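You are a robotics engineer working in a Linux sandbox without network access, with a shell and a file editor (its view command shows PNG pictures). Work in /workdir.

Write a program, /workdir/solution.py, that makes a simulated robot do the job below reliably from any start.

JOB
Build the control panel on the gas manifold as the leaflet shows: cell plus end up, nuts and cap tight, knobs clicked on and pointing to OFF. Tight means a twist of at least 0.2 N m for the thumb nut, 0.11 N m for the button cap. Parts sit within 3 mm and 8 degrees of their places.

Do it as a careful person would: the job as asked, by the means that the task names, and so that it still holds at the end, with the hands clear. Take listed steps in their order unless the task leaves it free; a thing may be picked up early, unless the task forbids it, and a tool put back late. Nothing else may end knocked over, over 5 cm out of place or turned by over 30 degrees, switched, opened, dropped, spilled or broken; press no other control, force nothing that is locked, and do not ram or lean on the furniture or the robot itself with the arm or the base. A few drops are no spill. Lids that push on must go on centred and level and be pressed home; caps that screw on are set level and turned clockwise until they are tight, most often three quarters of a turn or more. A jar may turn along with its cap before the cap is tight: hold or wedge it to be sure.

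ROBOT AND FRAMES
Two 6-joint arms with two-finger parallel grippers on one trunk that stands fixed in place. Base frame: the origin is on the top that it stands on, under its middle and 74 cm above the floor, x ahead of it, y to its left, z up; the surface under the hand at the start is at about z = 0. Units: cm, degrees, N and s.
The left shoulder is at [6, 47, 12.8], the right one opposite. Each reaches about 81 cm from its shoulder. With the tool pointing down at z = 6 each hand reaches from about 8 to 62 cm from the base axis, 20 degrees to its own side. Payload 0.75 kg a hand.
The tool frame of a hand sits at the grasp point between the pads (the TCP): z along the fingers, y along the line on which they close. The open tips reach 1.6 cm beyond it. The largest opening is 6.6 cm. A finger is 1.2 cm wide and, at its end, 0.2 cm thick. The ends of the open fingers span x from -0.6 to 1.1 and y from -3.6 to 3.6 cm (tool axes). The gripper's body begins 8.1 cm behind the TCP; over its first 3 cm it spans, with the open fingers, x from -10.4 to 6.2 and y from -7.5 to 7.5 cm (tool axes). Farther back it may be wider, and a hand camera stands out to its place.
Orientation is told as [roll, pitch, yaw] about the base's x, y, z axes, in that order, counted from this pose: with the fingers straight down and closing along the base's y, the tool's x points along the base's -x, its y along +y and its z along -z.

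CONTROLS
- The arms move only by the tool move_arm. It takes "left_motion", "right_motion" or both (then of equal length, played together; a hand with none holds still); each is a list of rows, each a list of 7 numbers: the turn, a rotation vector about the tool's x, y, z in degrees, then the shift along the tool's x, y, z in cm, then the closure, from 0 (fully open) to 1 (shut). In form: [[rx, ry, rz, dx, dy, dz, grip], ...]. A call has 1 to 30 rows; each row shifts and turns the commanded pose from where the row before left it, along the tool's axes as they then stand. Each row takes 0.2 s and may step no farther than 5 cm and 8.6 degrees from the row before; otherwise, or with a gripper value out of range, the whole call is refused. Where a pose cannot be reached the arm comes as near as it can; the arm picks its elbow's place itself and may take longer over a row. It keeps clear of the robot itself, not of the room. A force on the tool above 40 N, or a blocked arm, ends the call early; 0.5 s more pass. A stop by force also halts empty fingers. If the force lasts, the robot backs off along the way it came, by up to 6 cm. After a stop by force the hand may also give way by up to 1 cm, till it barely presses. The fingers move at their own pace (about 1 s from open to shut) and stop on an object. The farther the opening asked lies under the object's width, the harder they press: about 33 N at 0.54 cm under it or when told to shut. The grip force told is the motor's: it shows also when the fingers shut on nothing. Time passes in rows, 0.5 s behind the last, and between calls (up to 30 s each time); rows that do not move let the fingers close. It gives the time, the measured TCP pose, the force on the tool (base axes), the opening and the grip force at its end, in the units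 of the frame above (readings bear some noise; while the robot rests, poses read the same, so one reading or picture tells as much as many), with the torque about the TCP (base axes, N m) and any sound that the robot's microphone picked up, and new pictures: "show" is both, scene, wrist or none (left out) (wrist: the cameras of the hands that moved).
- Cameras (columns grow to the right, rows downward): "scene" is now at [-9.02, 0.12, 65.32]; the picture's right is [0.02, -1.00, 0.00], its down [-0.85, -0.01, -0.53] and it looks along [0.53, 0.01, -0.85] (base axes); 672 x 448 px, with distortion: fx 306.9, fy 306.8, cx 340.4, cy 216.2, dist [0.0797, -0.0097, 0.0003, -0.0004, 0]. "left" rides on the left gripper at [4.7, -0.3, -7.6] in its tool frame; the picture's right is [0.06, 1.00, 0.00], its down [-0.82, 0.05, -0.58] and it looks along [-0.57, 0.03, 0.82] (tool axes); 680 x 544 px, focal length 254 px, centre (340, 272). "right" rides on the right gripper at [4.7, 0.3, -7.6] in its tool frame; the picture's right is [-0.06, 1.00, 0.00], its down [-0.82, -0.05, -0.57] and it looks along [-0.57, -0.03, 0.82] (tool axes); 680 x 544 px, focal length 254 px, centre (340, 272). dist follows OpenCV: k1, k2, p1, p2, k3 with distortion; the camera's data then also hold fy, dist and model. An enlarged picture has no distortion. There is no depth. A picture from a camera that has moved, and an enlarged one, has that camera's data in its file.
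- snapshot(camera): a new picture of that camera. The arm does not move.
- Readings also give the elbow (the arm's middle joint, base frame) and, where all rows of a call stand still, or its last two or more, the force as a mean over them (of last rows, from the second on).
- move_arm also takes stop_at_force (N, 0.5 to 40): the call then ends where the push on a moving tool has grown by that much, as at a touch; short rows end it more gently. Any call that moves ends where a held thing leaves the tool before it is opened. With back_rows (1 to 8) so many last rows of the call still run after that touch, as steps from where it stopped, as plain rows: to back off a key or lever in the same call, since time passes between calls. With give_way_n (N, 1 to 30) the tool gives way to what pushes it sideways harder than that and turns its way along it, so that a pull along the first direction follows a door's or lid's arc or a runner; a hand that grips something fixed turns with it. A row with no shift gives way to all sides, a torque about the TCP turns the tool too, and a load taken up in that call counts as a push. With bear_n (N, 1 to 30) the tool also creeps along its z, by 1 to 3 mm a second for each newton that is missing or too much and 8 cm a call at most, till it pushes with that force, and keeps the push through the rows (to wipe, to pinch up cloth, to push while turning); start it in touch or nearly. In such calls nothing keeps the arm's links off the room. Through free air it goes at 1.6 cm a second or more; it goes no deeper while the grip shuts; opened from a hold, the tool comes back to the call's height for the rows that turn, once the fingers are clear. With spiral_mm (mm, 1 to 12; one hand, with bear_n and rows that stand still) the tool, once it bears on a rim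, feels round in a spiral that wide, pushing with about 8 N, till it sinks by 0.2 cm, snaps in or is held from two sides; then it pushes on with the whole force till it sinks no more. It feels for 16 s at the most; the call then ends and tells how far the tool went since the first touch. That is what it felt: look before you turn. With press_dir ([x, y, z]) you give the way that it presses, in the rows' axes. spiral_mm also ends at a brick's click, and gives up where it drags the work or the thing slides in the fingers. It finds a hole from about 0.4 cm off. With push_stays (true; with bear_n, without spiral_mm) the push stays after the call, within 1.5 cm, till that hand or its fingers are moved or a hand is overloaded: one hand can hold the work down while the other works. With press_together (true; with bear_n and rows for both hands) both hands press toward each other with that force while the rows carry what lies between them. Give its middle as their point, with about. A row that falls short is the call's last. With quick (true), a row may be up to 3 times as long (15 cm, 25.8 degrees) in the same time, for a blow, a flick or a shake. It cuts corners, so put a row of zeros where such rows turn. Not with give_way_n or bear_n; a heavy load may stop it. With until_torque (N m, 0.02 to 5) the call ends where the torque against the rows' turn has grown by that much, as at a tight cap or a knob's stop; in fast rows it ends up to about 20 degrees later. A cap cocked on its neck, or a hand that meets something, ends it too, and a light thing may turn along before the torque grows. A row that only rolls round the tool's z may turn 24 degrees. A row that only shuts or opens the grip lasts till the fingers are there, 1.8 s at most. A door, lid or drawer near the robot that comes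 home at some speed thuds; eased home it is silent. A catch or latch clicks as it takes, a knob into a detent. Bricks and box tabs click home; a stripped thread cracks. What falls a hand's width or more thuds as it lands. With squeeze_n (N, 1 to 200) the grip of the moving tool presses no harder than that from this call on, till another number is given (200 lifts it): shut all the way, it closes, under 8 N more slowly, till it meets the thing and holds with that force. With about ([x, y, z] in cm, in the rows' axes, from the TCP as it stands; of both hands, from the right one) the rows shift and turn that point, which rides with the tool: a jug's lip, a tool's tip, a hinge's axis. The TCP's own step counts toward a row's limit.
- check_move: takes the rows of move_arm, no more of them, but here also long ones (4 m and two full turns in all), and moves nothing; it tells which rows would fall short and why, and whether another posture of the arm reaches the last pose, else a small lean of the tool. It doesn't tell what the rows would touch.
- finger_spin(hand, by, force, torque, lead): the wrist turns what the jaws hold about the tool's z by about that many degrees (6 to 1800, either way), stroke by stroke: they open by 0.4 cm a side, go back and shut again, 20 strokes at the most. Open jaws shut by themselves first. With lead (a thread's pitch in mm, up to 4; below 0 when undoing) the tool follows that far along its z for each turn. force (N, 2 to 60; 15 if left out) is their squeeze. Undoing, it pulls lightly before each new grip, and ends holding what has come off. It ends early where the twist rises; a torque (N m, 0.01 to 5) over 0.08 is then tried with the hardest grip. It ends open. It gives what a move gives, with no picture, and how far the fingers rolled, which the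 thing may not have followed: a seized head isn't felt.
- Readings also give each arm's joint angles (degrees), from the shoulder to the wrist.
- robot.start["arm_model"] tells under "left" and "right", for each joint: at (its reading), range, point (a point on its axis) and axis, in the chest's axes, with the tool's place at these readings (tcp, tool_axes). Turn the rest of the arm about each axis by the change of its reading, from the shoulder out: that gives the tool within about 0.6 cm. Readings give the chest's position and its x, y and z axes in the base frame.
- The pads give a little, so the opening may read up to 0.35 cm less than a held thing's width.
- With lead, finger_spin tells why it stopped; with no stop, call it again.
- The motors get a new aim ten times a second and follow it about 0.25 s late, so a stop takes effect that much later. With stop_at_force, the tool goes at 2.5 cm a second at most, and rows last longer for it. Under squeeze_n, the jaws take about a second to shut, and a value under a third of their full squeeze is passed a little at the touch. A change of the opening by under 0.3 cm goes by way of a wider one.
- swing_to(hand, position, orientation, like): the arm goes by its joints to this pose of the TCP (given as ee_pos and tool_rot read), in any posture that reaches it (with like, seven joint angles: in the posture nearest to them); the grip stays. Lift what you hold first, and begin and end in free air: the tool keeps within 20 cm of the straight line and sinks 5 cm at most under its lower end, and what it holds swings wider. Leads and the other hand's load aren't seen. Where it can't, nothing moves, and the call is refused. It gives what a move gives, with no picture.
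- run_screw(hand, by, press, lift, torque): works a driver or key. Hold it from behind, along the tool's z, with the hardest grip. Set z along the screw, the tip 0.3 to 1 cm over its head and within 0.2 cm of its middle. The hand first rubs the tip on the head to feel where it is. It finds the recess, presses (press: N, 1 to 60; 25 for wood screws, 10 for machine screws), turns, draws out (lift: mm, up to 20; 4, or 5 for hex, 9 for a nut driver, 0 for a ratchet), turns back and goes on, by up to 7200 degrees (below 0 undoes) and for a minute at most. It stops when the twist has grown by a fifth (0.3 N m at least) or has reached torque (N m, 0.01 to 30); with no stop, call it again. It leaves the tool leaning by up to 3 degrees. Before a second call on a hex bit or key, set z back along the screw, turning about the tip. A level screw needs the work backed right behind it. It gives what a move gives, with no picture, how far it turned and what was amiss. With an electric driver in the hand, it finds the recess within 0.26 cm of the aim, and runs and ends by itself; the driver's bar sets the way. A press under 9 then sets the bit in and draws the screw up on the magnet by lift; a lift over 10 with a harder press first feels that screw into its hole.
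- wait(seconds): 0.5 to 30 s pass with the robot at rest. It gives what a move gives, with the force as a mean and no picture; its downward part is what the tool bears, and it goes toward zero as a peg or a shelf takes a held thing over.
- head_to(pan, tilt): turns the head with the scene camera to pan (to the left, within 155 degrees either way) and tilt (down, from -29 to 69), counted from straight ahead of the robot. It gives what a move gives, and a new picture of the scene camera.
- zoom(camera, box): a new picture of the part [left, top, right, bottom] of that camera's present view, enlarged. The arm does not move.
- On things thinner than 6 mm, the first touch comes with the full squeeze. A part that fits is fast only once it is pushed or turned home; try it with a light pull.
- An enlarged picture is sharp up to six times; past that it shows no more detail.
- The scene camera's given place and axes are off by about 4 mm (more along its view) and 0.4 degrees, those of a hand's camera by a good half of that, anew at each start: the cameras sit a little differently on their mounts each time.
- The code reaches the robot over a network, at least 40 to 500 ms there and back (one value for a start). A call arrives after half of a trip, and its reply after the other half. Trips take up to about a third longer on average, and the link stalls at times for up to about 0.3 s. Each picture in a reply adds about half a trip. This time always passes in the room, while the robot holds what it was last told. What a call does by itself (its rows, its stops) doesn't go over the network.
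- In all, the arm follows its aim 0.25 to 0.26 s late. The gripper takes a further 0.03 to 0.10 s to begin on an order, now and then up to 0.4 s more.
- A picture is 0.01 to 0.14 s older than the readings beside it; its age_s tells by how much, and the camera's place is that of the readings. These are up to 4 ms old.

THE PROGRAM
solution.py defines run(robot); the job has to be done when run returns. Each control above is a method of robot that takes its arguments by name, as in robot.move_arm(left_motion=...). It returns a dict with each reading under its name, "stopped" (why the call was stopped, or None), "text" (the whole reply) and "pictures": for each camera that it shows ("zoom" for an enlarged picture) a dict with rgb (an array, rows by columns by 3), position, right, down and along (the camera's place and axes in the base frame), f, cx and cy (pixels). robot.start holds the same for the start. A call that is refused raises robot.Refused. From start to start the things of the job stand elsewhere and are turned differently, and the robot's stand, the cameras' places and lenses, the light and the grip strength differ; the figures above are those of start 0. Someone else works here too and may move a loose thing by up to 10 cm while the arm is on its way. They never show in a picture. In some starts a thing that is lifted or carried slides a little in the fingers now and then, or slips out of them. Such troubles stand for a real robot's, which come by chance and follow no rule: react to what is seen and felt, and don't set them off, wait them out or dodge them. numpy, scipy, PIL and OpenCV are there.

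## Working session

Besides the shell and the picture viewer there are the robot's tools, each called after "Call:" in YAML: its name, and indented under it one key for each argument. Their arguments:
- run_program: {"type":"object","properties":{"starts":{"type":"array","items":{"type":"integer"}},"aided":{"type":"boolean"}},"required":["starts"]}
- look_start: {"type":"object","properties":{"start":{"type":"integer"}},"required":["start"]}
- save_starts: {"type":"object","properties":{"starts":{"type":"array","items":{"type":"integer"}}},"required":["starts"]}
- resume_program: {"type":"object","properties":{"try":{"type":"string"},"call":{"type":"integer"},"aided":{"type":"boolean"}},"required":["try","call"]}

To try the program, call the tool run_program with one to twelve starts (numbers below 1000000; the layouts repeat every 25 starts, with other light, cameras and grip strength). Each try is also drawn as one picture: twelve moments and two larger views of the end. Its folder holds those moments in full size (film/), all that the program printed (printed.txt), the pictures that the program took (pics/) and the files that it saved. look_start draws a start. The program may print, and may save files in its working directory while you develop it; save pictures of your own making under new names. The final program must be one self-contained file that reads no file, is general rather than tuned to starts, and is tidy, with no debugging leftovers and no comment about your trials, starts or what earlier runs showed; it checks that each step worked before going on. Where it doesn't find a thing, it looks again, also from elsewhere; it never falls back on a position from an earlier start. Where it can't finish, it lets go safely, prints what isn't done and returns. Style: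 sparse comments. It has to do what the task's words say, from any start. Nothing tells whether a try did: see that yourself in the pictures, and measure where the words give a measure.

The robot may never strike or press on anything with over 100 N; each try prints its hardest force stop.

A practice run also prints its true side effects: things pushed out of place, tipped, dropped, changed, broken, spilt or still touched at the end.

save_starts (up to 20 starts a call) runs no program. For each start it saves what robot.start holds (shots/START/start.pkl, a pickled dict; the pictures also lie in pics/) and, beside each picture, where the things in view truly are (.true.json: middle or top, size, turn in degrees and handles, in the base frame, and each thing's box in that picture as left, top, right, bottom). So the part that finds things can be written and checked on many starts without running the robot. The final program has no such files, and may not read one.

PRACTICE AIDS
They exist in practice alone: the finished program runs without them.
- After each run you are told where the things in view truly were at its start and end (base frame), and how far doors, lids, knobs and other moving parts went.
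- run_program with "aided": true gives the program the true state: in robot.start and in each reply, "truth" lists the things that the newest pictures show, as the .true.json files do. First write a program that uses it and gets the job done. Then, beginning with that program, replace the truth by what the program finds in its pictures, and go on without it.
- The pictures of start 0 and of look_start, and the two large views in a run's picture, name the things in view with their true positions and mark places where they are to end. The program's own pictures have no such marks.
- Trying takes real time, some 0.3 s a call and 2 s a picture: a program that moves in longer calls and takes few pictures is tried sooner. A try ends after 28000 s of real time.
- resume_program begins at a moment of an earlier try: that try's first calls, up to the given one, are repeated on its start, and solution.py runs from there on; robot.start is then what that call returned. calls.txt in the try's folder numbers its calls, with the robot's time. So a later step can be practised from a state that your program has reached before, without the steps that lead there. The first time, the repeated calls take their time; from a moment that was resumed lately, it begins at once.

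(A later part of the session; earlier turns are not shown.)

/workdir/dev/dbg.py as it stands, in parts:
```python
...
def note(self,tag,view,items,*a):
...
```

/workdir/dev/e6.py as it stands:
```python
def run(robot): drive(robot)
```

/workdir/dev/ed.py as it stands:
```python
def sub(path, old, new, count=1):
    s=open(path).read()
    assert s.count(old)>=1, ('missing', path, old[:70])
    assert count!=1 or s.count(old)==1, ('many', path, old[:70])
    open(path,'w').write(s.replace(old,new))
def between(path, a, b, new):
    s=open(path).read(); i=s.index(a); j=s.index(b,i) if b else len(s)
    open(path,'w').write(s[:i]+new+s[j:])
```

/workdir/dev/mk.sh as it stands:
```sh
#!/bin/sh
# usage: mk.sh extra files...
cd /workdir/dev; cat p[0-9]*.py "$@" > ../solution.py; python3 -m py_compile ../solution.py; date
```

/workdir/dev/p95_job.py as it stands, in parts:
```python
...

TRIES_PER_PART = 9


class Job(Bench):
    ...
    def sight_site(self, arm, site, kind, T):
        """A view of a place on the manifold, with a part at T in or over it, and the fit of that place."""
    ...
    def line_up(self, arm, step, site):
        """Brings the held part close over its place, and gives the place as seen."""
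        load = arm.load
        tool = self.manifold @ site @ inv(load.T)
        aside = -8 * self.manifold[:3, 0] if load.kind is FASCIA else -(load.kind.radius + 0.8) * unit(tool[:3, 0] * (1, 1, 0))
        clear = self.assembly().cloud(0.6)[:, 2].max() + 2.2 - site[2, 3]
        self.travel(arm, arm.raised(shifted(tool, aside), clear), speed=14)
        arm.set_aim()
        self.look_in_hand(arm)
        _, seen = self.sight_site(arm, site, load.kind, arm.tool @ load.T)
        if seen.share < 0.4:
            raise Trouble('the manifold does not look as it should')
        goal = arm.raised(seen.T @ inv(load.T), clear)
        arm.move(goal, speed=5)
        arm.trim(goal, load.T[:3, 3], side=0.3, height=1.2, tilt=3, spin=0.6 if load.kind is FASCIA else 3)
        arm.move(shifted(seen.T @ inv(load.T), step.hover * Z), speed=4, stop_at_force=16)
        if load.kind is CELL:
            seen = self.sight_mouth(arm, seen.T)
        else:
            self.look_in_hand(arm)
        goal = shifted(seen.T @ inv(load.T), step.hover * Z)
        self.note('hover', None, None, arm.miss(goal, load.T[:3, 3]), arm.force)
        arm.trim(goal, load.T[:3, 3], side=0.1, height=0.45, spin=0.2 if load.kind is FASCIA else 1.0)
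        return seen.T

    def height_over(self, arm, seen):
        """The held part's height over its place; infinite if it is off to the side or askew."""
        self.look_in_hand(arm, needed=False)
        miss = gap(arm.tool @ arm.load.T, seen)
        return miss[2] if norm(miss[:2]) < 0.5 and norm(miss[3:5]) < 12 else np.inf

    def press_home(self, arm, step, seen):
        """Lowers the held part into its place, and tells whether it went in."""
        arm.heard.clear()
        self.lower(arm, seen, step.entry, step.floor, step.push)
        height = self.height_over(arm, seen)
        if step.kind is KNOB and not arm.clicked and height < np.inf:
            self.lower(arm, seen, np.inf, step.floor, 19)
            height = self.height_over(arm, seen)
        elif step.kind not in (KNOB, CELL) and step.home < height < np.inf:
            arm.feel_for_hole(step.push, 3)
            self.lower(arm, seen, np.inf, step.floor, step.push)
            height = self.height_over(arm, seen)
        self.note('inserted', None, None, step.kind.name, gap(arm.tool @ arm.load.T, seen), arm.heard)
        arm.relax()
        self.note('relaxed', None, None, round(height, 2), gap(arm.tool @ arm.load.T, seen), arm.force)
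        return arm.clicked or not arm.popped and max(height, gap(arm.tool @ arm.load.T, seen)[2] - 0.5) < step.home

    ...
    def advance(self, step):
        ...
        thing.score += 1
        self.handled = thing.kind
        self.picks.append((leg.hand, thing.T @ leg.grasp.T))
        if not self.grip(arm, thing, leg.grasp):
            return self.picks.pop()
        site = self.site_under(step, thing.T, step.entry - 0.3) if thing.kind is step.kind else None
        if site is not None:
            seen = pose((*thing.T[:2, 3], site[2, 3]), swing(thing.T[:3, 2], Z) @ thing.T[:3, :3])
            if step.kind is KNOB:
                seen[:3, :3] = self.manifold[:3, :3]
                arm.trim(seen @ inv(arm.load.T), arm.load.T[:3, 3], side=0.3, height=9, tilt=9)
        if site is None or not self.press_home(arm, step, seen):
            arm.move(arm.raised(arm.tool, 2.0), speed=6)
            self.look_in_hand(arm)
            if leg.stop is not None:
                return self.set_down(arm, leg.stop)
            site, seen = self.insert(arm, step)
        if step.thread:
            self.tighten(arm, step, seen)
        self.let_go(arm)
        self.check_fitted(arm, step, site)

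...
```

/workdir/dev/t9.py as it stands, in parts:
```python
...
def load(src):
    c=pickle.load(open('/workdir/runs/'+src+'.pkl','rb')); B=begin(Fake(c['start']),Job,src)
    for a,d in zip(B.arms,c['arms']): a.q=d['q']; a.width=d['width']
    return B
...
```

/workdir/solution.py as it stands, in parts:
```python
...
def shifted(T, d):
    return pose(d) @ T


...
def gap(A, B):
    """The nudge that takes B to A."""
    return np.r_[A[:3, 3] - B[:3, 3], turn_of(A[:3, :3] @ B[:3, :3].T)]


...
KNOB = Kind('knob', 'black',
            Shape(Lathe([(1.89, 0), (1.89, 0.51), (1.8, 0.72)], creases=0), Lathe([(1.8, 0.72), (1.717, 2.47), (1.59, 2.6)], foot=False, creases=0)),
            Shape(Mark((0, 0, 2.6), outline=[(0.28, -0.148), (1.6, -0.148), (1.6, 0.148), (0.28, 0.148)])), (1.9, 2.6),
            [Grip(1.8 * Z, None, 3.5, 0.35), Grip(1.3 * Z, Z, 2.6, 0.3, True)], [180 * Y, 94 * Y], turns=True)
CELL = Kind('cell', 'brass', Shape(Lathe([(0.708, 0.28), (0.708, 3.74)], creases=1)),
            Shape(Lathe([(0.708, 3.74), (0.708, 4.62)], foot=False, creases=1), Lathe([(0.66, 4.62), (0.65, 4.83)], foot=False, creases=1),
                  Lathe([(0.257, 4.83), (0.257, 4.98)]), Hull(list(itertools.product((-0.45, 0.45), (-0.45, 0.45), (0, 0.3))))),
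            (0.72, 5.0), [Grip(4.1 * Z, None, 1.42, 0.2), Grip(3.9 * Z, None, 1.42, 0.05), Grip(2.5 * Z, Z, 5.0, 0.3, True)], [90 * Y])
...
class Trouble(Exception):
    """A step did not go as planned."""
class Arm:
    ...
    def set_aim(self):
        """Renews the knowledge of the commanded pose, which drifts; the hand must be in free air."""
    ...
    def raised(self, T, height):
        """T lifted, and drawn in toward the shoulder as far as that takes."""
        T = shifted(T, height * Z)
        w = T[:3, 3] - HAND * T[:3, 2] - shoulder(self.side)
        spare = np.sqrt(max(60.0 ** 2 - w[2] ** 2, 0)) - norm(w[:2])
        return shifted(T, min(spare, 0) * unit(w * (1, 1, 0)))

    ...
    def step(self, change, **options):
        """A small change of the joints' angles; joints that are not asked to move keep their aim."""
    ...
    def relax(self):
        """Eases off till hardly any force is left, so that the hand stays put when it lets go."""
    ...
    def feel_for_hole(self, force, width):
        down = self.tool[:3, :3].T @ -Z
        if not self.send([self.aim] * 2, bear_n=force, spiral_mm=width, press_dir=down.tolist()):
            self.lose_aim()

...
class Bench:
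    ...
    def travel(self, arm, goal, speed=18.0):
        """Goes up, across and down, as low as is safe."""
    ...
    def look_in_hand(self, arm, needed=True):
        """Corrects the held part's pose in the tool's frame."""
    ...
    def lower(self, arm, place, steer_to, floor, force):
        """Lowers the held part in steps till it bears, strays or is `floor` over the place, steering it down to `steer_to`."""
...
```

```bash
cd /workdir/dev; mkdir -p ../bak5; cp p*.py dbg.py ../bak5/; cp ../solution.py ../bak5/solution_029.py
python3 - <<'E'
from ed import *
sub('p95_job.py',"""        if step.kind is KNOB and not arm.clicked and height < np.inf:
            self.lower(arm, seen, np.inf, step.floor, 19)
            height = self.height_over(arm, seen)
        elif step.kind not in (KNOB, CELL) and step.home < height < np.inf:
""","""        if step.kind is KNOB:
            if not arm.clicked and KNOB_ON_STEM < height < step.entry + 0.15:
                arm.relax()
                arm.feel_for_hole(step.push, 3)
                height = self.height_over(arm, seen)
                self.note('felt', None, None, gap(arm.tool @ arm.load.T, seen), arm.heard, arm.force)
            if not arm.clicked and height < KNOB_ON_STEM:
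                self.lower(arm, seen, np.inf, step.floor, 19)
                height = self.height_over(arm, seen)
        elif step.kind is not CELL and step.home < height < np.inf:
""")
sub('p95_job.py',"TRIES_PER_PART = 9\n","TRIES_PER_PART = 9\nKNOB_ON_STEM = 0.9\n")
sub('p95_job.py',"""        self.travel(arm, arm.raised(shifted(tool, aside), clear), speed=14)
        arm.set_aim()
        self.look_in_hand(arm)
        _, seen = self.sight_site(arm, site, load.kind, arm.tool @ load.T)
        if seen.share < 0.4:
            raise Trouble('the manifold does not look as it should')
""","""        for way in (aside, 1.7 * aside):
            self.travel(arm, arm.raised(shifted(tool, way), clear), speed=14)
            arm.set_aim()
            self.look_in_hand(arm)
            _, seen = self.sight_site(arm, site, load.kind, arm.tool @ load.T)
            if seen.share >= 0.4:
                break
        else:
            raise Trouble('the manifold does not look as it should')
""")
sub('p95_job.py',"""            self.look_in_hand(arm)
            if leg.stop is not None:""","""            self.look_in_hand(arm, needed=leg.stop is None)
            if leg.stop is not None:""")
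E
grep -n "feel_for_hole" -B3 -A6 ../bak3/p95_job.py | head -60; grep -h "bear_n" ../runs/023_start*/log.txt | cut -c1-330 | head -30
```

```text
96-        arm.heard.clear()
97-        self.lower(arm, seen, step.entry, step.floor, step.push)
98-        if not arm.clicked and self.height_over(arm, seen) > step.home:
99:            arm.feel_for_hole(step.push, 3)
100-            self.lower(arm, seen, np.inf, step.floor, step.push)
101-        if step.kind is KNOB and not arm.clicked:
102-            self.lower(arm, seen, np.inf, step.floor, 19)
103-        self.note('inserted', None, None, step.kind.name, gap(arm.tool @ arm.load.T, seen), arm.heard)
104-        pressed = self.height_over(arm, seen)
105-        arm.relax()
       call 116 move_arm {'bear_n': 10, 'spiral_mm': 3} {'stopped': 'stopped in row 2 (right hand): it sank and bears again, or is held from two sides; the commanded pose is now the measured one', 'the right tool went since the first touch': [-0.03, -0.05, -0.81]}
       call 240 move_arm {'bear_n': 7, 'spiral_mm': 3} {'stopped': 'stopped in row 2 (left hand): it sank and bears again, or is held from two sides; the commanded pose is now the measured one', 'the left tool went since the first touch': [0.15, -0.13, -0.97]}
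       call 362 move_arm {'bear_n': 6, 'spiral_mm': 3} {'stopped': 'stopped in row 2 (left hand): it sank and bears again, or is held from two sides; the commanded pose is now the measured one', 'the left tool went since the first touch': [-0.2, -0.01, -0.8]}
       call 757 move_arm {'bear_n': 7, 'spiral_mm': 3} {'the left tool went since the first touch': [0.12, -0.17, -0.37]}
       call 791 move_arm {'bear_n': 7, 'spiral_mm': 3} {'stopped': 'stopped in row 2 (left hand): it sank and bears again, or is held from two sides; the commanded pose is now the measured one', 'the left tool went since the first touch': [-0.02, 0.05, -0.54]}
       call 72 move_arm {'bear_n': 10, 'spiral_mm': 3} {'stopped': 'stopped in row 2 (right hand): it sank and bears again, or is held from two sides; the commanded pose is now the measured one', 'the right tool went since the first touch': [-0.15, -0.17, -0.81]}
       call 216 move_arm {'bear_n': 7, 'spiral_mm': 3} {'stopped': 'stopped in row 2 (left hand): it sank and bears again, or is held from two sides; the commanded pose is now the measured one', 'the left tool went since the first touch': [0.07, -0.16, -1.61]}
       call 269 move_arm {'bear_n': 6, 'spiral_mm': 3} {'the right tool went since the first touch': [-0.85, 0.5, -0.46]}
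       call 314 move_arm {'bear_n': 6, 'spiral_mm': 3} {'stopped': 'stopped in row 2 (right hand): it sank and bears again, or is held from two sides; the commanded pose is now the measured one', 'the right tool went since the first touch': [-0.12, -0.06, -1.17]}
       call 464 move_arm {'bear_n': 6, 'spiral_mm': 3} {'stopped': 'stopped in row 2 (left hand): it sank and bears again, or is held from two sides; the commanded pose is now the measured one', 'the left tool went since the first touch': [-0.22, -0.14, -0.97]}
       call 727 move_arm {'bear_n': 12, 'spiral_mm': 3} {'stopped': 'stopped in row 2 (left hand): it sank and bears again, or is held from two sides; the commanded pose is now the measured one', 'the left tool went since the first touch': [-0.06, 0.03, -0.09], 'heard': 'snap'}
       call 807 move_arm {'bear_n': 7, 'spiral_mm': 3} {'the right tool went since the first touch': [-0.24, -0.22, -0.35]}
       call 823 move_arm {'bear_n': 7, 'spiral_mm': 3} {'the right tool went since the first touch': [0.2, -0.01, -0.31]}
       call 839 move_arm {'bear_n': 7, 'spiral_mm': 3} {'stopped': 'stopped in row 2 (right hand): it sank and bears again, or is held from two sides; the commanded pose is now the measured one', 'the right tool went since the first touch': [-0.1, -0.08, -3.54]}
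       call 264 move_arm {'bear_n': 7, 'spiral_mm': 3} {'stopped': 'stopped in row 2 (right hand): it sank and bears again, or is held from two sides; the commanded pose is now the measured one', 'the right tool went since the first touch': [-0.23, -0.17, -0.67]}
       call 688 move_arm {'bear_n': 12, 'spiral_mm': 3} {'stopped': 'stopped in row 2 (left hand): it sank and bears again, or is held from two sides; the commanded pose is now the measured one', 'the left tool went since the first touch': [-0.15, 0.15, -1.26], 'heard': 'snap'}
       call 415 move_arm {'bear_n': 6, 'spiral_mm': 3} {'stopped': 'stopped in row 2 (left hand): it sank and bears again, or is held from two sides; the commanded pose is now the measured one', 'the left tool went since the first touch': [-0.17, -0.06, -0.8]}
       call 776 move_arm {'bear_n': 12, 'spiral_mm': 3} {'the left tool went since the first touch': [0.43, -0.36, -0.41]}
       call 138 move_arm {'bear_n': 10, 'spiral_mm': 3} {'stopped': 'stopped in row 2 (right hand): it sank and bears again, or is held from two sides; the commanded pose is now the measured one', 'the right tool went since the first touch': [-0.09, -0.07, -0.79]}
       call 453 move_arm {'bear_n': 6, 'spiral_mm': 3} {'stopped': 'stopped in row 2 (left hand): it sank and bears again, or is held from two sides; the commanded pose is now the measured one', 'the left tool went since the first touch': [-0.21, -0.1, -0.81]}
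       call 939 move_arm {'bear_n': 12, 'spiral_mm': 3} {'stopped': 'stopped in row 2 (left hand): it sank and bears again, or is held from two sides; the commanded pose is now the measured one', 'the left tool went since the first touch': [-0.51, 0.33, -1.3], 'heard': 'snap'}
       call 981 move_arm {'bear_n': 7, 'spiral_mm': 3} {'stopped': 'stopped in row 2 (right hand): it sank and bears again, or is held from two sides; the commanded pose is now the measured one', 'the right tool went since the first touch': [-0.05, -0.22, -4.11]}
       call 830 move_arm {'bear_n': 12, 'spiral_mm': 3} {'stopped': 'stopped in row 2 (left hand): it sank and bears again, or is held from two sides; the commanded pose is now the measured one', 'the left tool went since the first touch': [0.24, -0.05, -1.28], 'heard': 'snap'}
       call 103 move_arm {'bear_n': 10, 'spiral_mm': 3} {'stopped': 'stopped in row 2 (right hand): it sank and bears again, or is held from two sides; the commanded pose is now the measured one', 'the right tool went since the first touch': [-0.1, -0.11, -0.78]}
       call 402 move_arm {'bear_n': 6, 'spiral_mm': 3} {'stopped': 'stopped in row 2 (left hand): it sank and bears again, or is held from two sides; the commanded pose is now the measured one', 'the left tool went since the first touch': [0.05, -0.24, -0.8]}
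       call 776 move_arm {'bear_n': 12, 'spiral_mm': 3} {'stopped': 'stopped in row 2 (left hand): it sank and bears again, or is held from two sides; the commanded pose is now the measured one', 'the left tool went since the first touch': [-0.41, 0.42, -0.56]}
       call 143 move_arm {'bear_n': 10, 'spiral_mm': 3} {'stopped': 'stopped in row 2 (right hand): it sank and bears again, or is held from two sides; the commanded pose is now the measured one', 'the right tool went since the first touch': [-0.14, -0.17, -0.82]}
       call 226 move_arm {'bear_n': 7, 'spiral_mm': 3} {'stopped': 'stopped in row 2 (right hand): it sank and bears again, or is held from two sides; the commanded pose is now the measured one', 'the right tool went since the first touch': [-0.19, -0.25, -0.96]}
       call 685 move_arm {'bear_n': 12, 'spiral_mm': 3} {'the left tool went since the first touch': [0.08, 0.47, -0.42]}
       call 760 move_arm {'bear_n': 7, 'spiral_mm': 3} {'the right tool went since the first touch': [-0.06, 0.04, -0.28]}
```

```bash
cd /workdir/dev; ./mk.sh dbg.py e6.py
```

```text
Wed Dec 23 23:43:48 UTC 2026
```

Call:
run_program:
  starts: [52,55,56,57,58,59,60,67,66,69,79,65]

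```text
start 52: the program ran to its end; ended at 1395 s after 960 calls; force stops 0; side effects: none; picture: runs/030_start52/film.png
truly, at the start (base frame, cm): panel fascia middle [17.9, 4.8, 0.9], turned -90.0 degrees; gas valve middle [40.4, 11.3, 2.6], turned 53.0 degrees; dial ring middle [39.5, 26.1, 0.6], turned -177.0 degrees; gas valve middle [6.5, -29.3, 2.6], turned -166.0 degrees; dial ring middle [19.0, 43.7, 0.6], turned 134.0 degrees; gas valve middle [24.6, -15.1, 2.6], turned 45.0 degrees; dial ring middle [3.3, 24.9, 0.6], turned 11.0 degrees; gas valve middle [8.4, -16.1, 2.6], turned 171.0 degrees; dial ring middle [44.1, 35.3, 0.6], turned 57.0 degrees; igniter cell middle [32.6, -27.8, 2.5], turned 88.0 degrees; valve knob middle [9.4, 16.2, 1.3], turned 158.0 degrees; valve knob middle [21.9, 52.3, 1.3], turned -128.0 degrees; valve knob middle [32.7, 33.8, 1.3], turned 83.0 degrees; valve knob middle [24.7, 18.1, 1.3], turned -12.0 degrees; thumb nut middle [41.0, -5.8, 0.9], turned -71.0 degrees; thumb nut middle [30.2, -39.5, 0.9], turned 11.0 degrees
truly, at the end (base frame, cm): panel fascia middle [30.2, 4.9, 4.5], turned -90.0 degrees; gas valve middle [30.9, -1.9, 4.7], turned -91.0 degrees; dial ring middle [30.2, 11.8, 6.0], turned 153.0 degrees; dial ring middle [30.3, 18.5, 6.0], turned 103.0 degrees; gas valve middle [31.0, 11.7, 4.7], turned -90.0 degrees; dial ring middle [30.3, 5.0, 6.0], turned 43.0 degrees; dial ring middle [30.2, -1.9, 6.0], turned -1.0 degrees; igniter cell middle [30.3, -8.5, 4.7], turned 110.0 degrees; valve knob middle [30.3, 11.7, 7.3], turned -89.0 degrees; valve knob middle [30.3, 18.5, 7.3], turned -92.0 degrees; valve knob middle [30.3, 5.0, 7.3], turned -88.0 degrees; valve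 knob middle [30.2, -1.8, 7.3], turned -91.0 degrees; thumb nut middle [30.2, 23.5, 6.3], turned 68.0 degrees; thumb nut middle [30.2, -13.9, 6.3], turned 162.0 degrees; button cap middle [30.2, -8.5, 7.0], turned -106.0 degrees; valves carton middle [60.2, -39.2, 6.0], turned -91.0 degrees
The panel is built.

start 55: the program ran to its end; ended at 1698 s after 1012 calls; force stops 0; side effects: none; picture: runs/030_start55/film.png
truly, at the start (base frame, cm): panel fascia middle [20.8, -6.3, 0.9], turned -95.0 degrees; gas valve middle [21.0, -49.0, 1.2], turned 175.0 degrees; dial ring middle [8.2, 13.5, 0.6], turned 89.0 degrees; gas valve middle [39.3, -30.6, 2.6], turned 8.0 degrees; dial ring middle [35.1, 32.2, 0.6], turned -148.0 degrees; gas valve middle [45.2, -38.7, 2.6], turned 134.0 degrees; dial ring middle [25.6, 38.6, 0.6], turned -141.0 degrees; gas valve middle [54.5, -39.9, 2.6], turned -62.0 degrees; dial ring middle [49.5, 25.9, 0.6], turned 118.0 degrees; igniter cell middle [45.1, 4.3, 2.5], turned 133.0 degrees; valve knob middle [27.9, 27.6, 1.3], turned 179.0 degrees; valve knob middle [52.4, 34.0, 1.3], turned -5.0 degrees; valve knob middle [15.8, 25.7, 1.3], turned 81.0 degrees; valve knob middle [34.8, 23.6, 1.3], turned -152.0 degrees; thumb nut middle [15.7, -37.4, 0.9], turned -100.0 degrees; thumb nut middle [43.3, -6.0, 0.9], turned 129.0 degrees
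truly, at the end (base frame, cm): panel fascia middle [35.2, -5.3, 4.5], turned -90.0 degrees; dial ring middle [35.2, 8.5, 6.0], turned 117.0 degrees; dial ring middle [35.2, 1.7, 6.0], turned -179.0 degrees; dial ring middle [35.2, -5.2, 6.0], turned 101.0 degrees; dial ring middle [35.2, -11.9, 6.0], turned 177.0 degrees; valve knob middle [35.3, -5.1, 7.3], turned -89.0 degrees; valve knob middle [35.3, 1.7, 7.3], turned -90.0 degrees; valve knob middle [35.2, -11.9, 7.3], turned -90.0 degrees; valve knob middle [35.2, 8.5, 7.3], turned -89.0 degrees; thumb nut middle [35.2, 13.5, 6.3], turned 16.0 degrees; thumb nut middle [35.2, -23.9, 6.3], turned -108.0 degrees; button cap middle [35.2, -18.5, 7.0], turned 60.0 degrees; valves carton middle [65.2, -49.2, 6.0], turned -91.0 degrees
Setback: the thumb nut is not where it was.
The panel is built.

start 56: the program ran to its end; ended at 2024 s after 1144 calls; force stops 0; side effects: none; picture: runs/030_start56/film.png
truly, at the start (base frame, cm): panel fascia middle [25.8, 2.8, 0.9], turned -89.0 degrees; gas valve middle [6.4, -28.9, 2.6], turned 117.0 degrees; dial ring middle [13.1, 31.5, 0.6], turned 99.0 degrees; gas valve middle [43.6, -5.4, 2.6], turned 66.0 degrees; dial ring middle [42.5, 27.2, 0.6], turned -116.0 degrees; gas valve middle [35.9, -39.3, 2.6], turned -117.0 degrees; dial ring middle [44.5, 10.3, 0.6], turned 114.0 degrees; gas valve middle [24.5, -35.5, 1.9], turned -15.0 degrees; dial ring middle [30.8, 31.1, 0.6], turned 51.0 degrees; igniter cell middle [12.2, -6.8, 2.5], turned -146.0 degrees; valve knob middle [45.3, 35.8, 1.3], turned -109.0 degrees; valve knob middle [47.1, 49.0, 1.3], turned 105.0 degrees; valve knob middle [14.6, 22.8, 1.3], turned 126.0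 degrees; valve knob middle [54.3, 39.5, 1.3], turned -111.0 degrees; thumb nut middle [51.4, -27.1, 0.9], turned 113.0 degrees; thumb nut middle [37.7, -21.3, 0.9], turned 33.0 degrees
truly, at the end (base frame, cm): panel fascia middle [35.3, 4.7, 4.5], turned -90.0 degrees; dial ring middle [35.2, 11.6, 6.0], turned 159.0 degrees; dial ring middle [35.2, -1.8, 6.0], turned -172.0 degrees; dial ring middle [35.2, 4.9, 6.0], turned 84.0 degrees; dial ring middle [35.3, 18.5, 6.0], turned 20.0 degrees; valve knob middle [35.3, 11.7, 7.3], turned -90.0 degrees; valve knob middle [35.2, -1.9, 7.3], turned -89.0 degrees; valve knob middle [35.3, 4.9, 7.3], turned -90.0 degrees; valve knob middle [35.3, 18.5, 7.3], turned -90.0 degrees; thumb nut middle [35.2, 23.5, 6.3], turned -58.0 degrees; thumb nut middle [35.2, -13.9, 6.3], turned 120.0 degrees; button cap middle [35.2, -8.5, 7.0], turned 139.0 degrees; valves carton middle [65.2, -39.2, 6.0], turned -91.0 degrees
Setback: stopped in row 10 (right hand): the held thing left the tool; the commanded pose is now the measured one.
Setback: right hand out of reach, approached as far as the arm can.
Setback: right hand out of reach, approached as far as the arm can.
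Setback: right hand out of reach, approached as far as the arm can.
Setback: stopped in row 8 (left hand): the held thing left the tool; the commanded pose is now the measured one.
Setback: the thumb nut is not where it was.
The panel is built.

start 57: the program ran to its end; ended at 1675 s after 994 calls; force stops 0; side effects: none; picture: runs/030_start57/film.png
truly, at the start (base frame, cm): panel fascia middle [17.5, -1.4, 0.9], turned -82.0 degrees; gas valve middle [47.9, 0.5, 2.6], turned 115.0 degrees; dial ring middle [51.2, 47.9, 0.6], turned -135.0 degrees; gas valve middle [30.3, -5.4, 2.6], turned 11.0 degrees; dial ring middle [57.9, 21.9, 0.6], turned 40.0 degrees; gas valve middle [30.1, -41.8, 2.6], turned 136.0 degrees; dial ring middle [17.7, 26.8, 0.6], turned -134.0 degrees; gas valve middle [49.2, -18.4, 2.6], turned -85.0 degrees; dial ring middle [29.3, 21.0, 0.6], turned -115.0 degrees; igniter cell middle [36.0, 3.6, 2.5], turned 110.0 degrees; valve knob middle [36.0, 31.8, 1.3], turned 18.0 degrees; valve knob middle [19.4, 36.7, 1.3], turned 22.0 degrees; valve knob middle [51.2, 30.8, 1.3], turned -124.0 degrees; valve knob middle [28.1, 33.1, 1.3], turned -51.0 degrees; thumb nut middle [39.5, -43.2, 0.9], turned 70.0 degrees; thumb nut middle [28.7, -12.7, 0.9], turned -18.0 degrees
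truly, at the end (base frame, cm): panel fascia middle [40.2, -0.1, 4.5], turned -90.0 degrees; dial ring middle [40.2, -6.9, 6.0], turned -106.0 degrees; gas valve middle [41.0, 6.7, 4.7], turned -89.0 degrees; dial ring middle [40.3, 0.0, 6.0], turned 9.0 degrees; dial ring middle [40.3, 13.6, 6.0], turned -135.0 degrees; gas valve middle [40.9, 13.5, 4.7], turned -90.0 degrees; dial ring middle [40.2, 6.8, 6.0], turned -116.0 degrees; igniter cell middle [40.2, -13.4, 4.7], turned 12.0 degrees; valve knob middle [40.3, -0.1, 7.3], turned -89.0 degrees; valve knob middle [40.2, -6.9, 7.3], turned -90.0 degrees; valve knob middle [40.2, 13.5, 7.3], turned -90.0 degrees; valve knob middle [40.3, 6.7, 7.3], turned -88.0 degrees; thumb nut middle [40.2, 18.5, 6.3], turned -111.0 degrees; thumb nut middle [40.2, -18.9, 6.3], turned 66.0 degrees; button cap middle [40.2, -13.5, 7.0], turned -77.0 degrees
Setback: the thumb nut is not where it was.
Setback: the cell is not where it was.
Setback: right hand out of reach, approached as far as the arm can.
The panel is built.

start 58: the program ran to its end; ended at 1363 s after 943 calls; force stops 0; side effects: none; picture: runs/030_start58/film.png
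truly, at the start (base frame, cm): panel fascia middle [27.9, -0.2, 0.9], turned -90.0 degrees; gas valve middle [17.4, -5.7, 2.6], turned -104.0 degrees; dial ring middle [19.3, 4.3, 0.6], turned 3.0 degrees; gas valve middle [49.0, -10.7, 2.6], turned 134.0 degrees; dial ring middle [34.5, 27.2, 0.6], turned 154.0 degrees; gas valve middle [11.9, -10.0, 2.6], turned 170.0 degrees; dial ring middle [19.9, 12.0, 0.6], turned 76.0 degrees; gas valve middle [21.7, -21.8, 1.2], turned 24.0 degrees; dial ring middle [42.9, 26.8, 0.6], turned -28.0 degrees; igniter cell middle [37.2, -41.6, 2.5], turned -19.0 degrees; valve knob middle [59.3, 35.2, 1.3], turned -46.0 degrees; valve knob middle [52.1, 34.9, 1.3], turned 76.0 degrees; valve knob middle [50.2, 16.9, 1.3], turned -12.0 degrees; valve knob middle [26.4, 31.5, 1.3], turned 123.0 degrees; thumb nut middle [34.8, -13.8, 0.9], turned -116.0 degrees; thumb nut middle [61.3, -25.1, 0.9], turned 168.0 degrees
truly, at the end (base frame, cm): panel fascia middle [40.2, -0.2, 4.5], turned -90.0 degrees; dial ring middle [40.2, -6.9, 6.0], turned -28.0 degrees; dial ring middle [40.4, 13.5, 6.0], turned 122.0 degrees; dial ring middle [40.2, 6.6, 6.0], turned 105.0 degrees; dial ring middle [40.3, -0.2, 6.0], turned -28.0 degrees; valve knob middle [40.3, 13.5, 7.3], turned -90.0 degrees; valve knob middle [40.3, -6.9, 7.3], turned -88.0 degrees; valve knob middle [40.3, 6.7, 7.3], turned -89.0 degrees; valve knob middle [40.3, -0.1, 7.3], turned -91.0 degrees; thumb nut middle [40.2, 18.5, 6.3], turned 62.0 degrees; thumb nut middle [40.2, -18.9, 6.3], turned 135.0 degrees; button cap middle [40.2, -13.5, 7.0], turned 19.0 degrees
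The panel is built.

start 59: the program ran to its end; ended at 1439 s after 1025 calls; force stops 0; side effects: none; picture: runs/030_start59/film.png
truly, at the start (base frame, cm): panel fascia middle [14.0, -5.7, 0.9], turned 91.0 degrees; gas valve middle [23.8, -21.0, 2.6], turned 18.0 degrees; dial ring middle [29.9, 18.6, 0.6], turned 133.0 degrees; gas valve middle [55.6, -35.5, 2.6], turned -96.0 degrees; dial ring middle [31.8, 35.3, 0.6], turned -107.0 degrees; gas valve middle [47.6, -11.6, 2.6], turned -70.0 degrees; dial ring middle [62.9, 37.1, 0.6], turned -109.0 degrees; gas valve middle [55.8, -40.4, 2.6], turned 85.0 degrees; dial ring middle [48.3, 25.4, 0.6], turned 67.0 degrees; igniter cell middle [49.3, -16.9, 2.5], turned -11.0 degrees; valve knob middle [50.7, 1.0, 1.3], turned 85.0 degrees; valve knob middle [47.2, 7.7, 1.3], turned -165.0 degrees; valve knob middle [37.5, 24.8, 1.3], turned -4.0 degrees; valve knob middle [43.9, 43.1, 1.3], turned 120.0 degrees; thumb nut middle [28.4, -1.7, 0.9], turned -16.0 degrees; thumb nut middle [27.7, -10.9, 0.9], turned 142.0 degrees
truly, at the end (base frame, cm): panel fascia middle [40.2, -0.1, 4.5], turned -90.0 degrees; dial ring middle [40.1, 6.8, 6.0], turned 135.0 degrees; dial ring middle [40.2, 13.6, 6.0], turned -136.0 degrees; dial ring middle [40.3, -6.9, 6.0], turned 102.0 degrees; dial ring middle [40.3, 0.0, 6.0], turned 38.0 degrees; valve knob middle [40.3, -6.8, 7.3], turned -89.0 degrees; valve knob middle [40.1, 13.6, 7.3], turned -89.0 degrees; valve knob middle [40.2, 6.8, 7.3], turned -88.0 degrees; valve knob middle [40.2, 0.0, 7.3], turned -93.0 degrees; thumb nut middle [40.2, 18.5, 6.3], turned 109.0 degrees; thumb nut middle [40.2, -18.9, 6.3], turned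 -129.0 degrees; button cap middle [40.2, -13.5, 7.0], turned 121.0 degrees
The panel is built.

start 60: the program ran to its end; ended at 1521 s after 1036 calls; force stops 0; side effects: none; picture: runs/030_start60/film.png
truly, at the start (base frame, cm): panel fascia middle [23.8, 1.9, 0.9], turned -86.0 degrees; gas valve middle [32.5, -41.0, 2.6], turned -165.0 degrees; dial ring middle [16.6, 33.7, 0.6], turned 95.0 degrees; gas valve middle [22.5, -39.1, 2.6], turned 175.0 degrees; dial ring middle [43.8, 32.3, 0.6], turned -89.0 degrees; gas valve middle [15.0, -19.3, 2.6], turned -67.0 degrees; dial ring middle [46.9, 1.4, 0.6], turned 172.0 degrees; gas valve middle [37.8, -40.2, 2.6], turned -78.0 degrees; dial ring middle [24.7, 27.4, 0.6], turned -130.0 degrees; igniter cell middle [34.0, -18.8, 2.5], turned 26.0 degrees; valve knob middle [49.0, 19.0, 1.3], turned 124.0 degrees; valve knob middle [29.4, 38.9, 1.3], turned -165.0 degrees; valve knob middle [50.8, 42.4, 1.3], turned -22.0 degrees; valve knob middle [56.9, 30.1, 1.3], turned 120.0 degrees; thumb nut middle [47.9, -12.4, 0.9], turned 90.0 degrees; thumb nut middle [48.3, -34.2, 0.9], turned 151.0 degrees
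truly, at the end (base frame, cm): panel fascia middle [40.3, -0.1, 4.5], turned -90.0 degrees; gas valve middle [41.0, 6.7, 4.7], turned -90.0 degrees; dial ring middle [40.4, 13.5, 6.0], turned 124.0 degrees; dial ring middle [40.3, -0.1, 6.0], turned -119.0 degrees; dial ring middle [40.3, -6.8, 6.0], turned 78.0 degrees; gas valve middle [41.0, -6.8, 4.7], turned -90.0 degrees; dial ring middle [40.2, 6.8, 6.0], turned -129.0 degrees; igniter cell middle [40.2, -13.4, 4.7], turned 61.0 degrees; valve knob middle [40.3, -6.8, 7.3], turned -90.0 degrees; valve knob middle [40.2, 13.5, 7.3], turned -90.0 degrees; valve knob middle [40.3, 6.7, 7.3], turned -88.0 degrees; valve knob middle [40.3, 0.0, 7.3], turned -89.0 degrees; thumb nut middle [40.2, 18.5, 6.3], turned -98.0 degrees; thumb nut middle [40.2, -18.9, 6.3], turned -121.0 degrees; button cap middle [40.2, -13.5, 7.0], turned 129.0 degrees
Setback: the knob is not where it was.
The panel is built.

start 67: the program ran to its end; ended at 1726 s after 983 calls; force stops 0; side effects: none; picture: runs/030_start67/film.png
truly, at the start (base frame, cm): panel fascia middle [14.1, 4.4, 0.9], turned -101.0 degrees; gas valve middle [49.0, -46.0, 2.6], turned -111.0 degrees; dial ring middle [41.3, 38.0, 0.6], turned -142.0 degrees; gas valve middle [49.4, -33.6, 2.6], turned -121.0 degrees; dial ring middle [23.0, 30.7, 0.6], turned -112.0 degrees; gas valve middle [29.9, -41.1, 2.6], turned -174.0 degrees; dial ring middle [34.0, 4.2, 0.6], turned 9.0 degrees; gas valve middle [53.8, -9.0, 2.6], turned 177.0 degrees; dial ring middle [51.6, 7.4, 0.6], turned 101.0 degrees; igniter cell middle [31.5, -6.2, 2.5], turned 172.0 degrees; valve knob middle [32.5, 12.3, 1.3], turned -69.0 degrees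; valve knob middle [25.1, 44.2, 1.3], turned 95.0 degrees; valve knob middle [26.1, 3.5, 1.3], turned 78.0 degrees; valve knob middle [53.8, 30.1, 1.3], turned -154.0 degrees; thumb nut middle [52.2, -2.3, 0.9], turned -164.0 degrees; thumb nut middle [47.8, -11.7, 0.9], turned 14.0 degrees
truly, at the end (base frame, cm): panel fascia middle [40.2, -0.2, 4.5], turned -90.0 degrees; dial ring middle [40.3, -7.0, 6.0], turned -50.0 degrees; dial ring middle [40.2, 13.4, 6.0], turned -142.0 degrees; dial ring middle [40.1, 6.7, 6.0], turned 130.0 degrees; gas valve middle [40.9, 13.5, 4.7], turned -89.0 degrees; dial ring middle [40.1, -0.1, 6.0], turned 75.0 degrees; igniter cell middle [40.2, -13.5, 4.7], turned 178.0 degrees; valve knob middle [40.2, 13.5, 7.3], turned -90.0 degrees; valve knob middle [40.1, 6.7, 7.3], turned -88.0 degrees; valve knob middle [40.2, -6.9, 7.3], turned -90.0 degrees; valve knob middle [40.2, -0.1, 7.3], turned -89.0 degrees; thumb nut middle [40.2, 18.5, 6.3], turned -51.0 degrees; thumb nut middle [40.2, -18.9, 6.3], turned 134.0 degrees; button cap middle [40.2, -13.5, 7.0], turned 67.0 degrees
The panel is built.

start 66: the program ran to its end; ended at 1482 s after 993 calls; force stops 0; side effects: none; picture: runs/030_start66/film.png
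truly, at the start (base frame, cm): panel fascia middle [29.4, 3.3, 0.9], turned -98.0 degrees; gas valve middle [48.3, -15.0, 2.6], turned 116.0 degrees; dial ring middle [9.0, 24.5, 0.6], turned -16.0 degrees; gas valve middle [13.5, -23.1, 2.6], turned -114.0 degrees; dial ring middle [32.7, 39.9, 0.6], turned 53.0 degrees; gas valve middle [67.7, -23.7, 2.6], turned 179.0 degrees; dial ring middle [63.1, 31.7, 0.6], turned -104.0 degrees; gas valve middle [46.5, -39.9, 2.6], turned -30.0 degrees; dial ring middle [18.0, 26.2, 0.6], turned -58.0 degrees; igniter cell middle [34.3, -40.7, 2.5], turned 70.0 degrees; valve knob middle [45.1, 37.4, 1.3], turned -100.0 degrees; valve knob middle [17.2, 16.1, 1.3], turned 46.0 degrees; valve knob middle [51.4, 26.5, 1.3], turned -137.0 degrees; valve knob middle [48.6, 3.7, 1.3], turned -23.0 degrees; thumb nut middle [20.1, -33.1, 0.9], turned 164.0 degrees; thumb nut middle [48.5, -7.5, 0.9], turned 157.0 degrees
truly, at the end (base frame, cm): panel fascia middle [40.2, -0.1, 4.5], turned -90.0 degrees; dial ring middle [40.2, 0.0, 6.0], turned 13.0 degrees; dial ring middle [40.3, 13.5, 6.0], turned 25.0 degrees; dial ring middle [40.3, -6.8, 6.0], turned -132.0 degrees; dial ring middle [40.3, 6.8, 6.0], turned -59.0 degrees; valve knob middle [40.3, 13.5, 7.3], turned -89.0 degrees; valve knob middle [40.3, -6.8, 7.3], turned -90.0 degrees; valve knob middle [40.3, 6.8, 7.3], turned -90.0 degrees; valve knob middle [40.1, 0.0, 7.3], turned -91.0 degrees; thumb nut middle [40.2, 18.5, 6.3], turned -50.0 degrees; thumb nut middle [40.2, -18.9, 6.3], turned -94.0 degrees; button cap middle [40.2, -13.5, 7.0], turned -91.0 degrees
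The panel is built.

start 69: the program ran to its end; ended at 1317 s after 950 calls; force stops 0; side effects: none; picture: runs/030_start69/film.png
truly, at the start (base frame, cm): panel fascia middle [13.6, -1.3, 0.9], turned 96.0 degrees; gas valve middle [41.9, -40.9, 2.6], turned -23.0 degrees; dial ring middle [47.8, 9.8, 0.6], turned 50.0 degrees; gas valve middle [30.8, -17.9, 2.6], turned 22.0 degrees; dial ring middle [14.7, 35.5, 0.6], turned -12.0 degrees; gas valve middle [26.0, -1.4, 2.6], turned -21.0 degrees; dial ring middle [23.4, 19.3, 0.6], turned 29.0 degrees; gas valve middle [47.9, -22.0, 2.6], turned -78.0 degrees; dial ring middle [32.0, 20.5, 0.6], turned 172.0 degrees; igniter cell middle [44.6, -28.5, 2.5], turned 130.0 degrees; valve knob middle [26.9, 10.6, 1.3], turned -40.0 degrees; valve knob middle [35.6, 36.7, 1.3], turned 163.0 degrees; valve knob middle [46.9, 41.3, 1.3], turned 149.0 degrees; valve knob middle [49.4, 24.4, 1.3], turned -7.0 degrees; thumb nut middle [46.5, 2.9, 0.9], turned -11.0 degrees; thumb nut middle [53.5, -34.0, 0.9], turned 113.0 degrees
truly, at the end (base frame, cm): panel fascia middle [40.2, -0.1, 4.5], turned -90.0 degrees; dial ring middle [40.3, -6.8, 6.0], turned -40.0 degrees; gas valve middle [41.0, 6.7, 4.7], turned -90.0 degrees; dial ring middle [40.3, -0.1, 6.0], turned 107.0 degrees; gas valve middle [40.9, 13.5, 4.7], turned -89.0 degrees; dial ring middle [40.3, 13.5, 6.0], turned 29.0 degrees; gas valve middle [41.0, -6.8, 4.7], turned -88.0 degrees; dial ring middle [40.2, 6.8, 6.0], turned 171.0 degrees; igniter cell middle [40.2, -13.4, 4.7], turned 155.0 degrees; valve knob middle [40.3, 6.7, 7.3], turned -90.0 degrees; valve knob middle [40.3, -6.9, 7.3], turned -88.0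 degrees; valve knob middle [40.2, -0.1, 7.3], turned -93.0 degrees; valve knob middle [40.2, 13.5, 7.3], turned -88.0 degrees; thumb nut middle [40.2, -18.9, 6.3], turned -24.0 degrees; thumb nut middle [40.2, 18.5, 6.3], turned -98.0 degrees; button cap middle [40.2, -13.5, 7.0], turned -79.0 degrees
The panel is built.

start 79: the program ran to its end; ended at 2005 s after 1186 calls; force stops 0; side effects: none; picture: runs/030_start79/film.png
truly, at the start (base frame, cm): panel fascia middle [18.3, 2.9, 0.9], turned -73.0 degrees; gas valve middle [45.7, -37.0, 2.6], turned 91.0 degrees; dial ring middle [11.0, 29.0, 0.6], turned 61.0 degrees; gas valve middle [18.6, -31.8, 2.6], turned -140.0 degrees; dial ring middle [22.7, 44.6, 0.6], turned 9.0 degrees; gas valve middle [51.8, -35.8, 2.6], turned -1.0 degrees; dial ring middle [44.1, 25.8, 0.6], turned -89.0 degrees; gas valve middle [30.2, -41.8, 2.6], turned 170.0 degrees; dial ring middle [41.2, 47.3, 0.6], turned 171.0 degrees; igniter cell middle [55.6, -43.2, 2.5], turned 88.0 degrees; valve knob middle [47.1, 17.9, 1.3], turned -38.0 degrees; valve knob middle [31.4, 25.7, 1.3], turned -72.0 degrees; valve knob middle [53.2, 43.0, 1.3], turned 115.0 degrees; valve knob middle [48.5, 11.1, 1.3], turned -2.0 degrees; thumb nut middle [48.8, -15.2, 0.9], turned 153.0 degrees; thumb nut middle [48.8, -4.1, 0.9], turned 177.0 degrees
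truly, at the end (base frame, cm): panel fascia middle [40.2, -0.2, 4.5], turned -90.0 degrees; dial ring middle [40.1, 13.4, 6.0], turned 90.0 degrees; dial ring middle [40.2, 6.7, 6.0], turned -51.0 degrees; dial ring middle [40.1, -6.9, 6.0], turned -30.0 degrees; dial ring middle [40.2, -0.1, 6.0], turned 109.0 degrees; valve knob middle [40.3, 6.7, 7.3], turned -90.0 degrees; valve knob middle [40.2, 13.5, 7.3], turned -88.0 degrees; valve knob middle [40.2, -6.9, 7.3], turned -88.0 degrees; valve knob middle [40.2, -0.1, 7.3], turned -91.0 degrees; thumb nut middle [40.2, 18.5, 6.3], turned -46.0 degrees; thumb nut middle [40.2, -18.9, 6.3], turned -178.0 degrees; button cap middle [40.2, -13.5, 7.0], turned 54.0 degrees
The panel is built.

start 65: the program ran to its end; ended at 1434 s after 1024 calls; force stops 0; side effects: none; picture: runs/030_start65/film.png
truly, at the start (base frame, cm): panel fascia middle [23.2, -6.9, 0.9], turned -103.0 degrees; gas valve middle [48.6, -7.3, 2.6], turned 106.0 degrees; dial ring middle [66.2, 22.7, 0.6], turned 42.0 degrees; gas valve middle [26.6, -42.7, 2.6], turned -49.0 degrees; dial ring middle [7.9, 33.2, 0.6], turned -115.0 degrees; gas valve middle [43.2, -32.4, 2.6], turned 74.0 degrees; dial ring middle [41.3, 36.6, 0.6], turned 176.0 degrees; gas valve middle [62.6, -32.9, 2.6], turned -52.0 degrees; dial ring middle [23.8, 20.2, 0.6], turned 35.0 degrees; igniter cell middle [13.0, -29.6, 2.5], turned 50.0 degrees; valve knob middle [51.7, 1.9, 1.3], turned 67.0 degrees; valve knob middle [50.1, 10.4, 1.3], turned 106.0 degrees; valve knob middle [27.3, 38.4, 1.3], turned -23.0 degrees; valve knob middle [38.8, 26.8, 1.3], turned -169.0 degrees; thumb nut middle [39.7, -46.7, 0.9], turned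 180.0 degrees; thumb nut middle [50.1, -20.5, 0.9], turned -77.0 degrees
truly, at the end (base frame, cm): panel fascia middle [40.2, -5.1, 4.5], turned -90.0 degrees; dial ring middle [40.2, -11.8, 6.0], turned 12.0 degrees; dial ring middle [40.3, 8.6, 6.0], turned -142.0 degrees; dial ring middle [40.2, -5.1, 6.0], turned -93.0 degrees; dial ring middle [40.3, 1.8, 6.0], turned 41.0 degrees; valve knob middle [40.2, -11.9, 7.3], turned -90.0 degrees; valve knob middle [40.3, 1.7, 7.3], turned -89.0 degrees; valve knob middle [40.3, 8.6, 7.3], turned -90.0 degrees; valve knob middle [40.2, -5.0, 7.3], turned -88.0 degrees; thumb nut middle [40.2, 13.5, 6.3], turned -53.0 degrees; thumb nut middle [40.2, -23.9, 6.3], turned 9.0 degrees; button cap middle [40.2, -18.5, 7.0], turned -102.0 degrees
Setback: the thumb nut is not where it was.
The panel is built.
```

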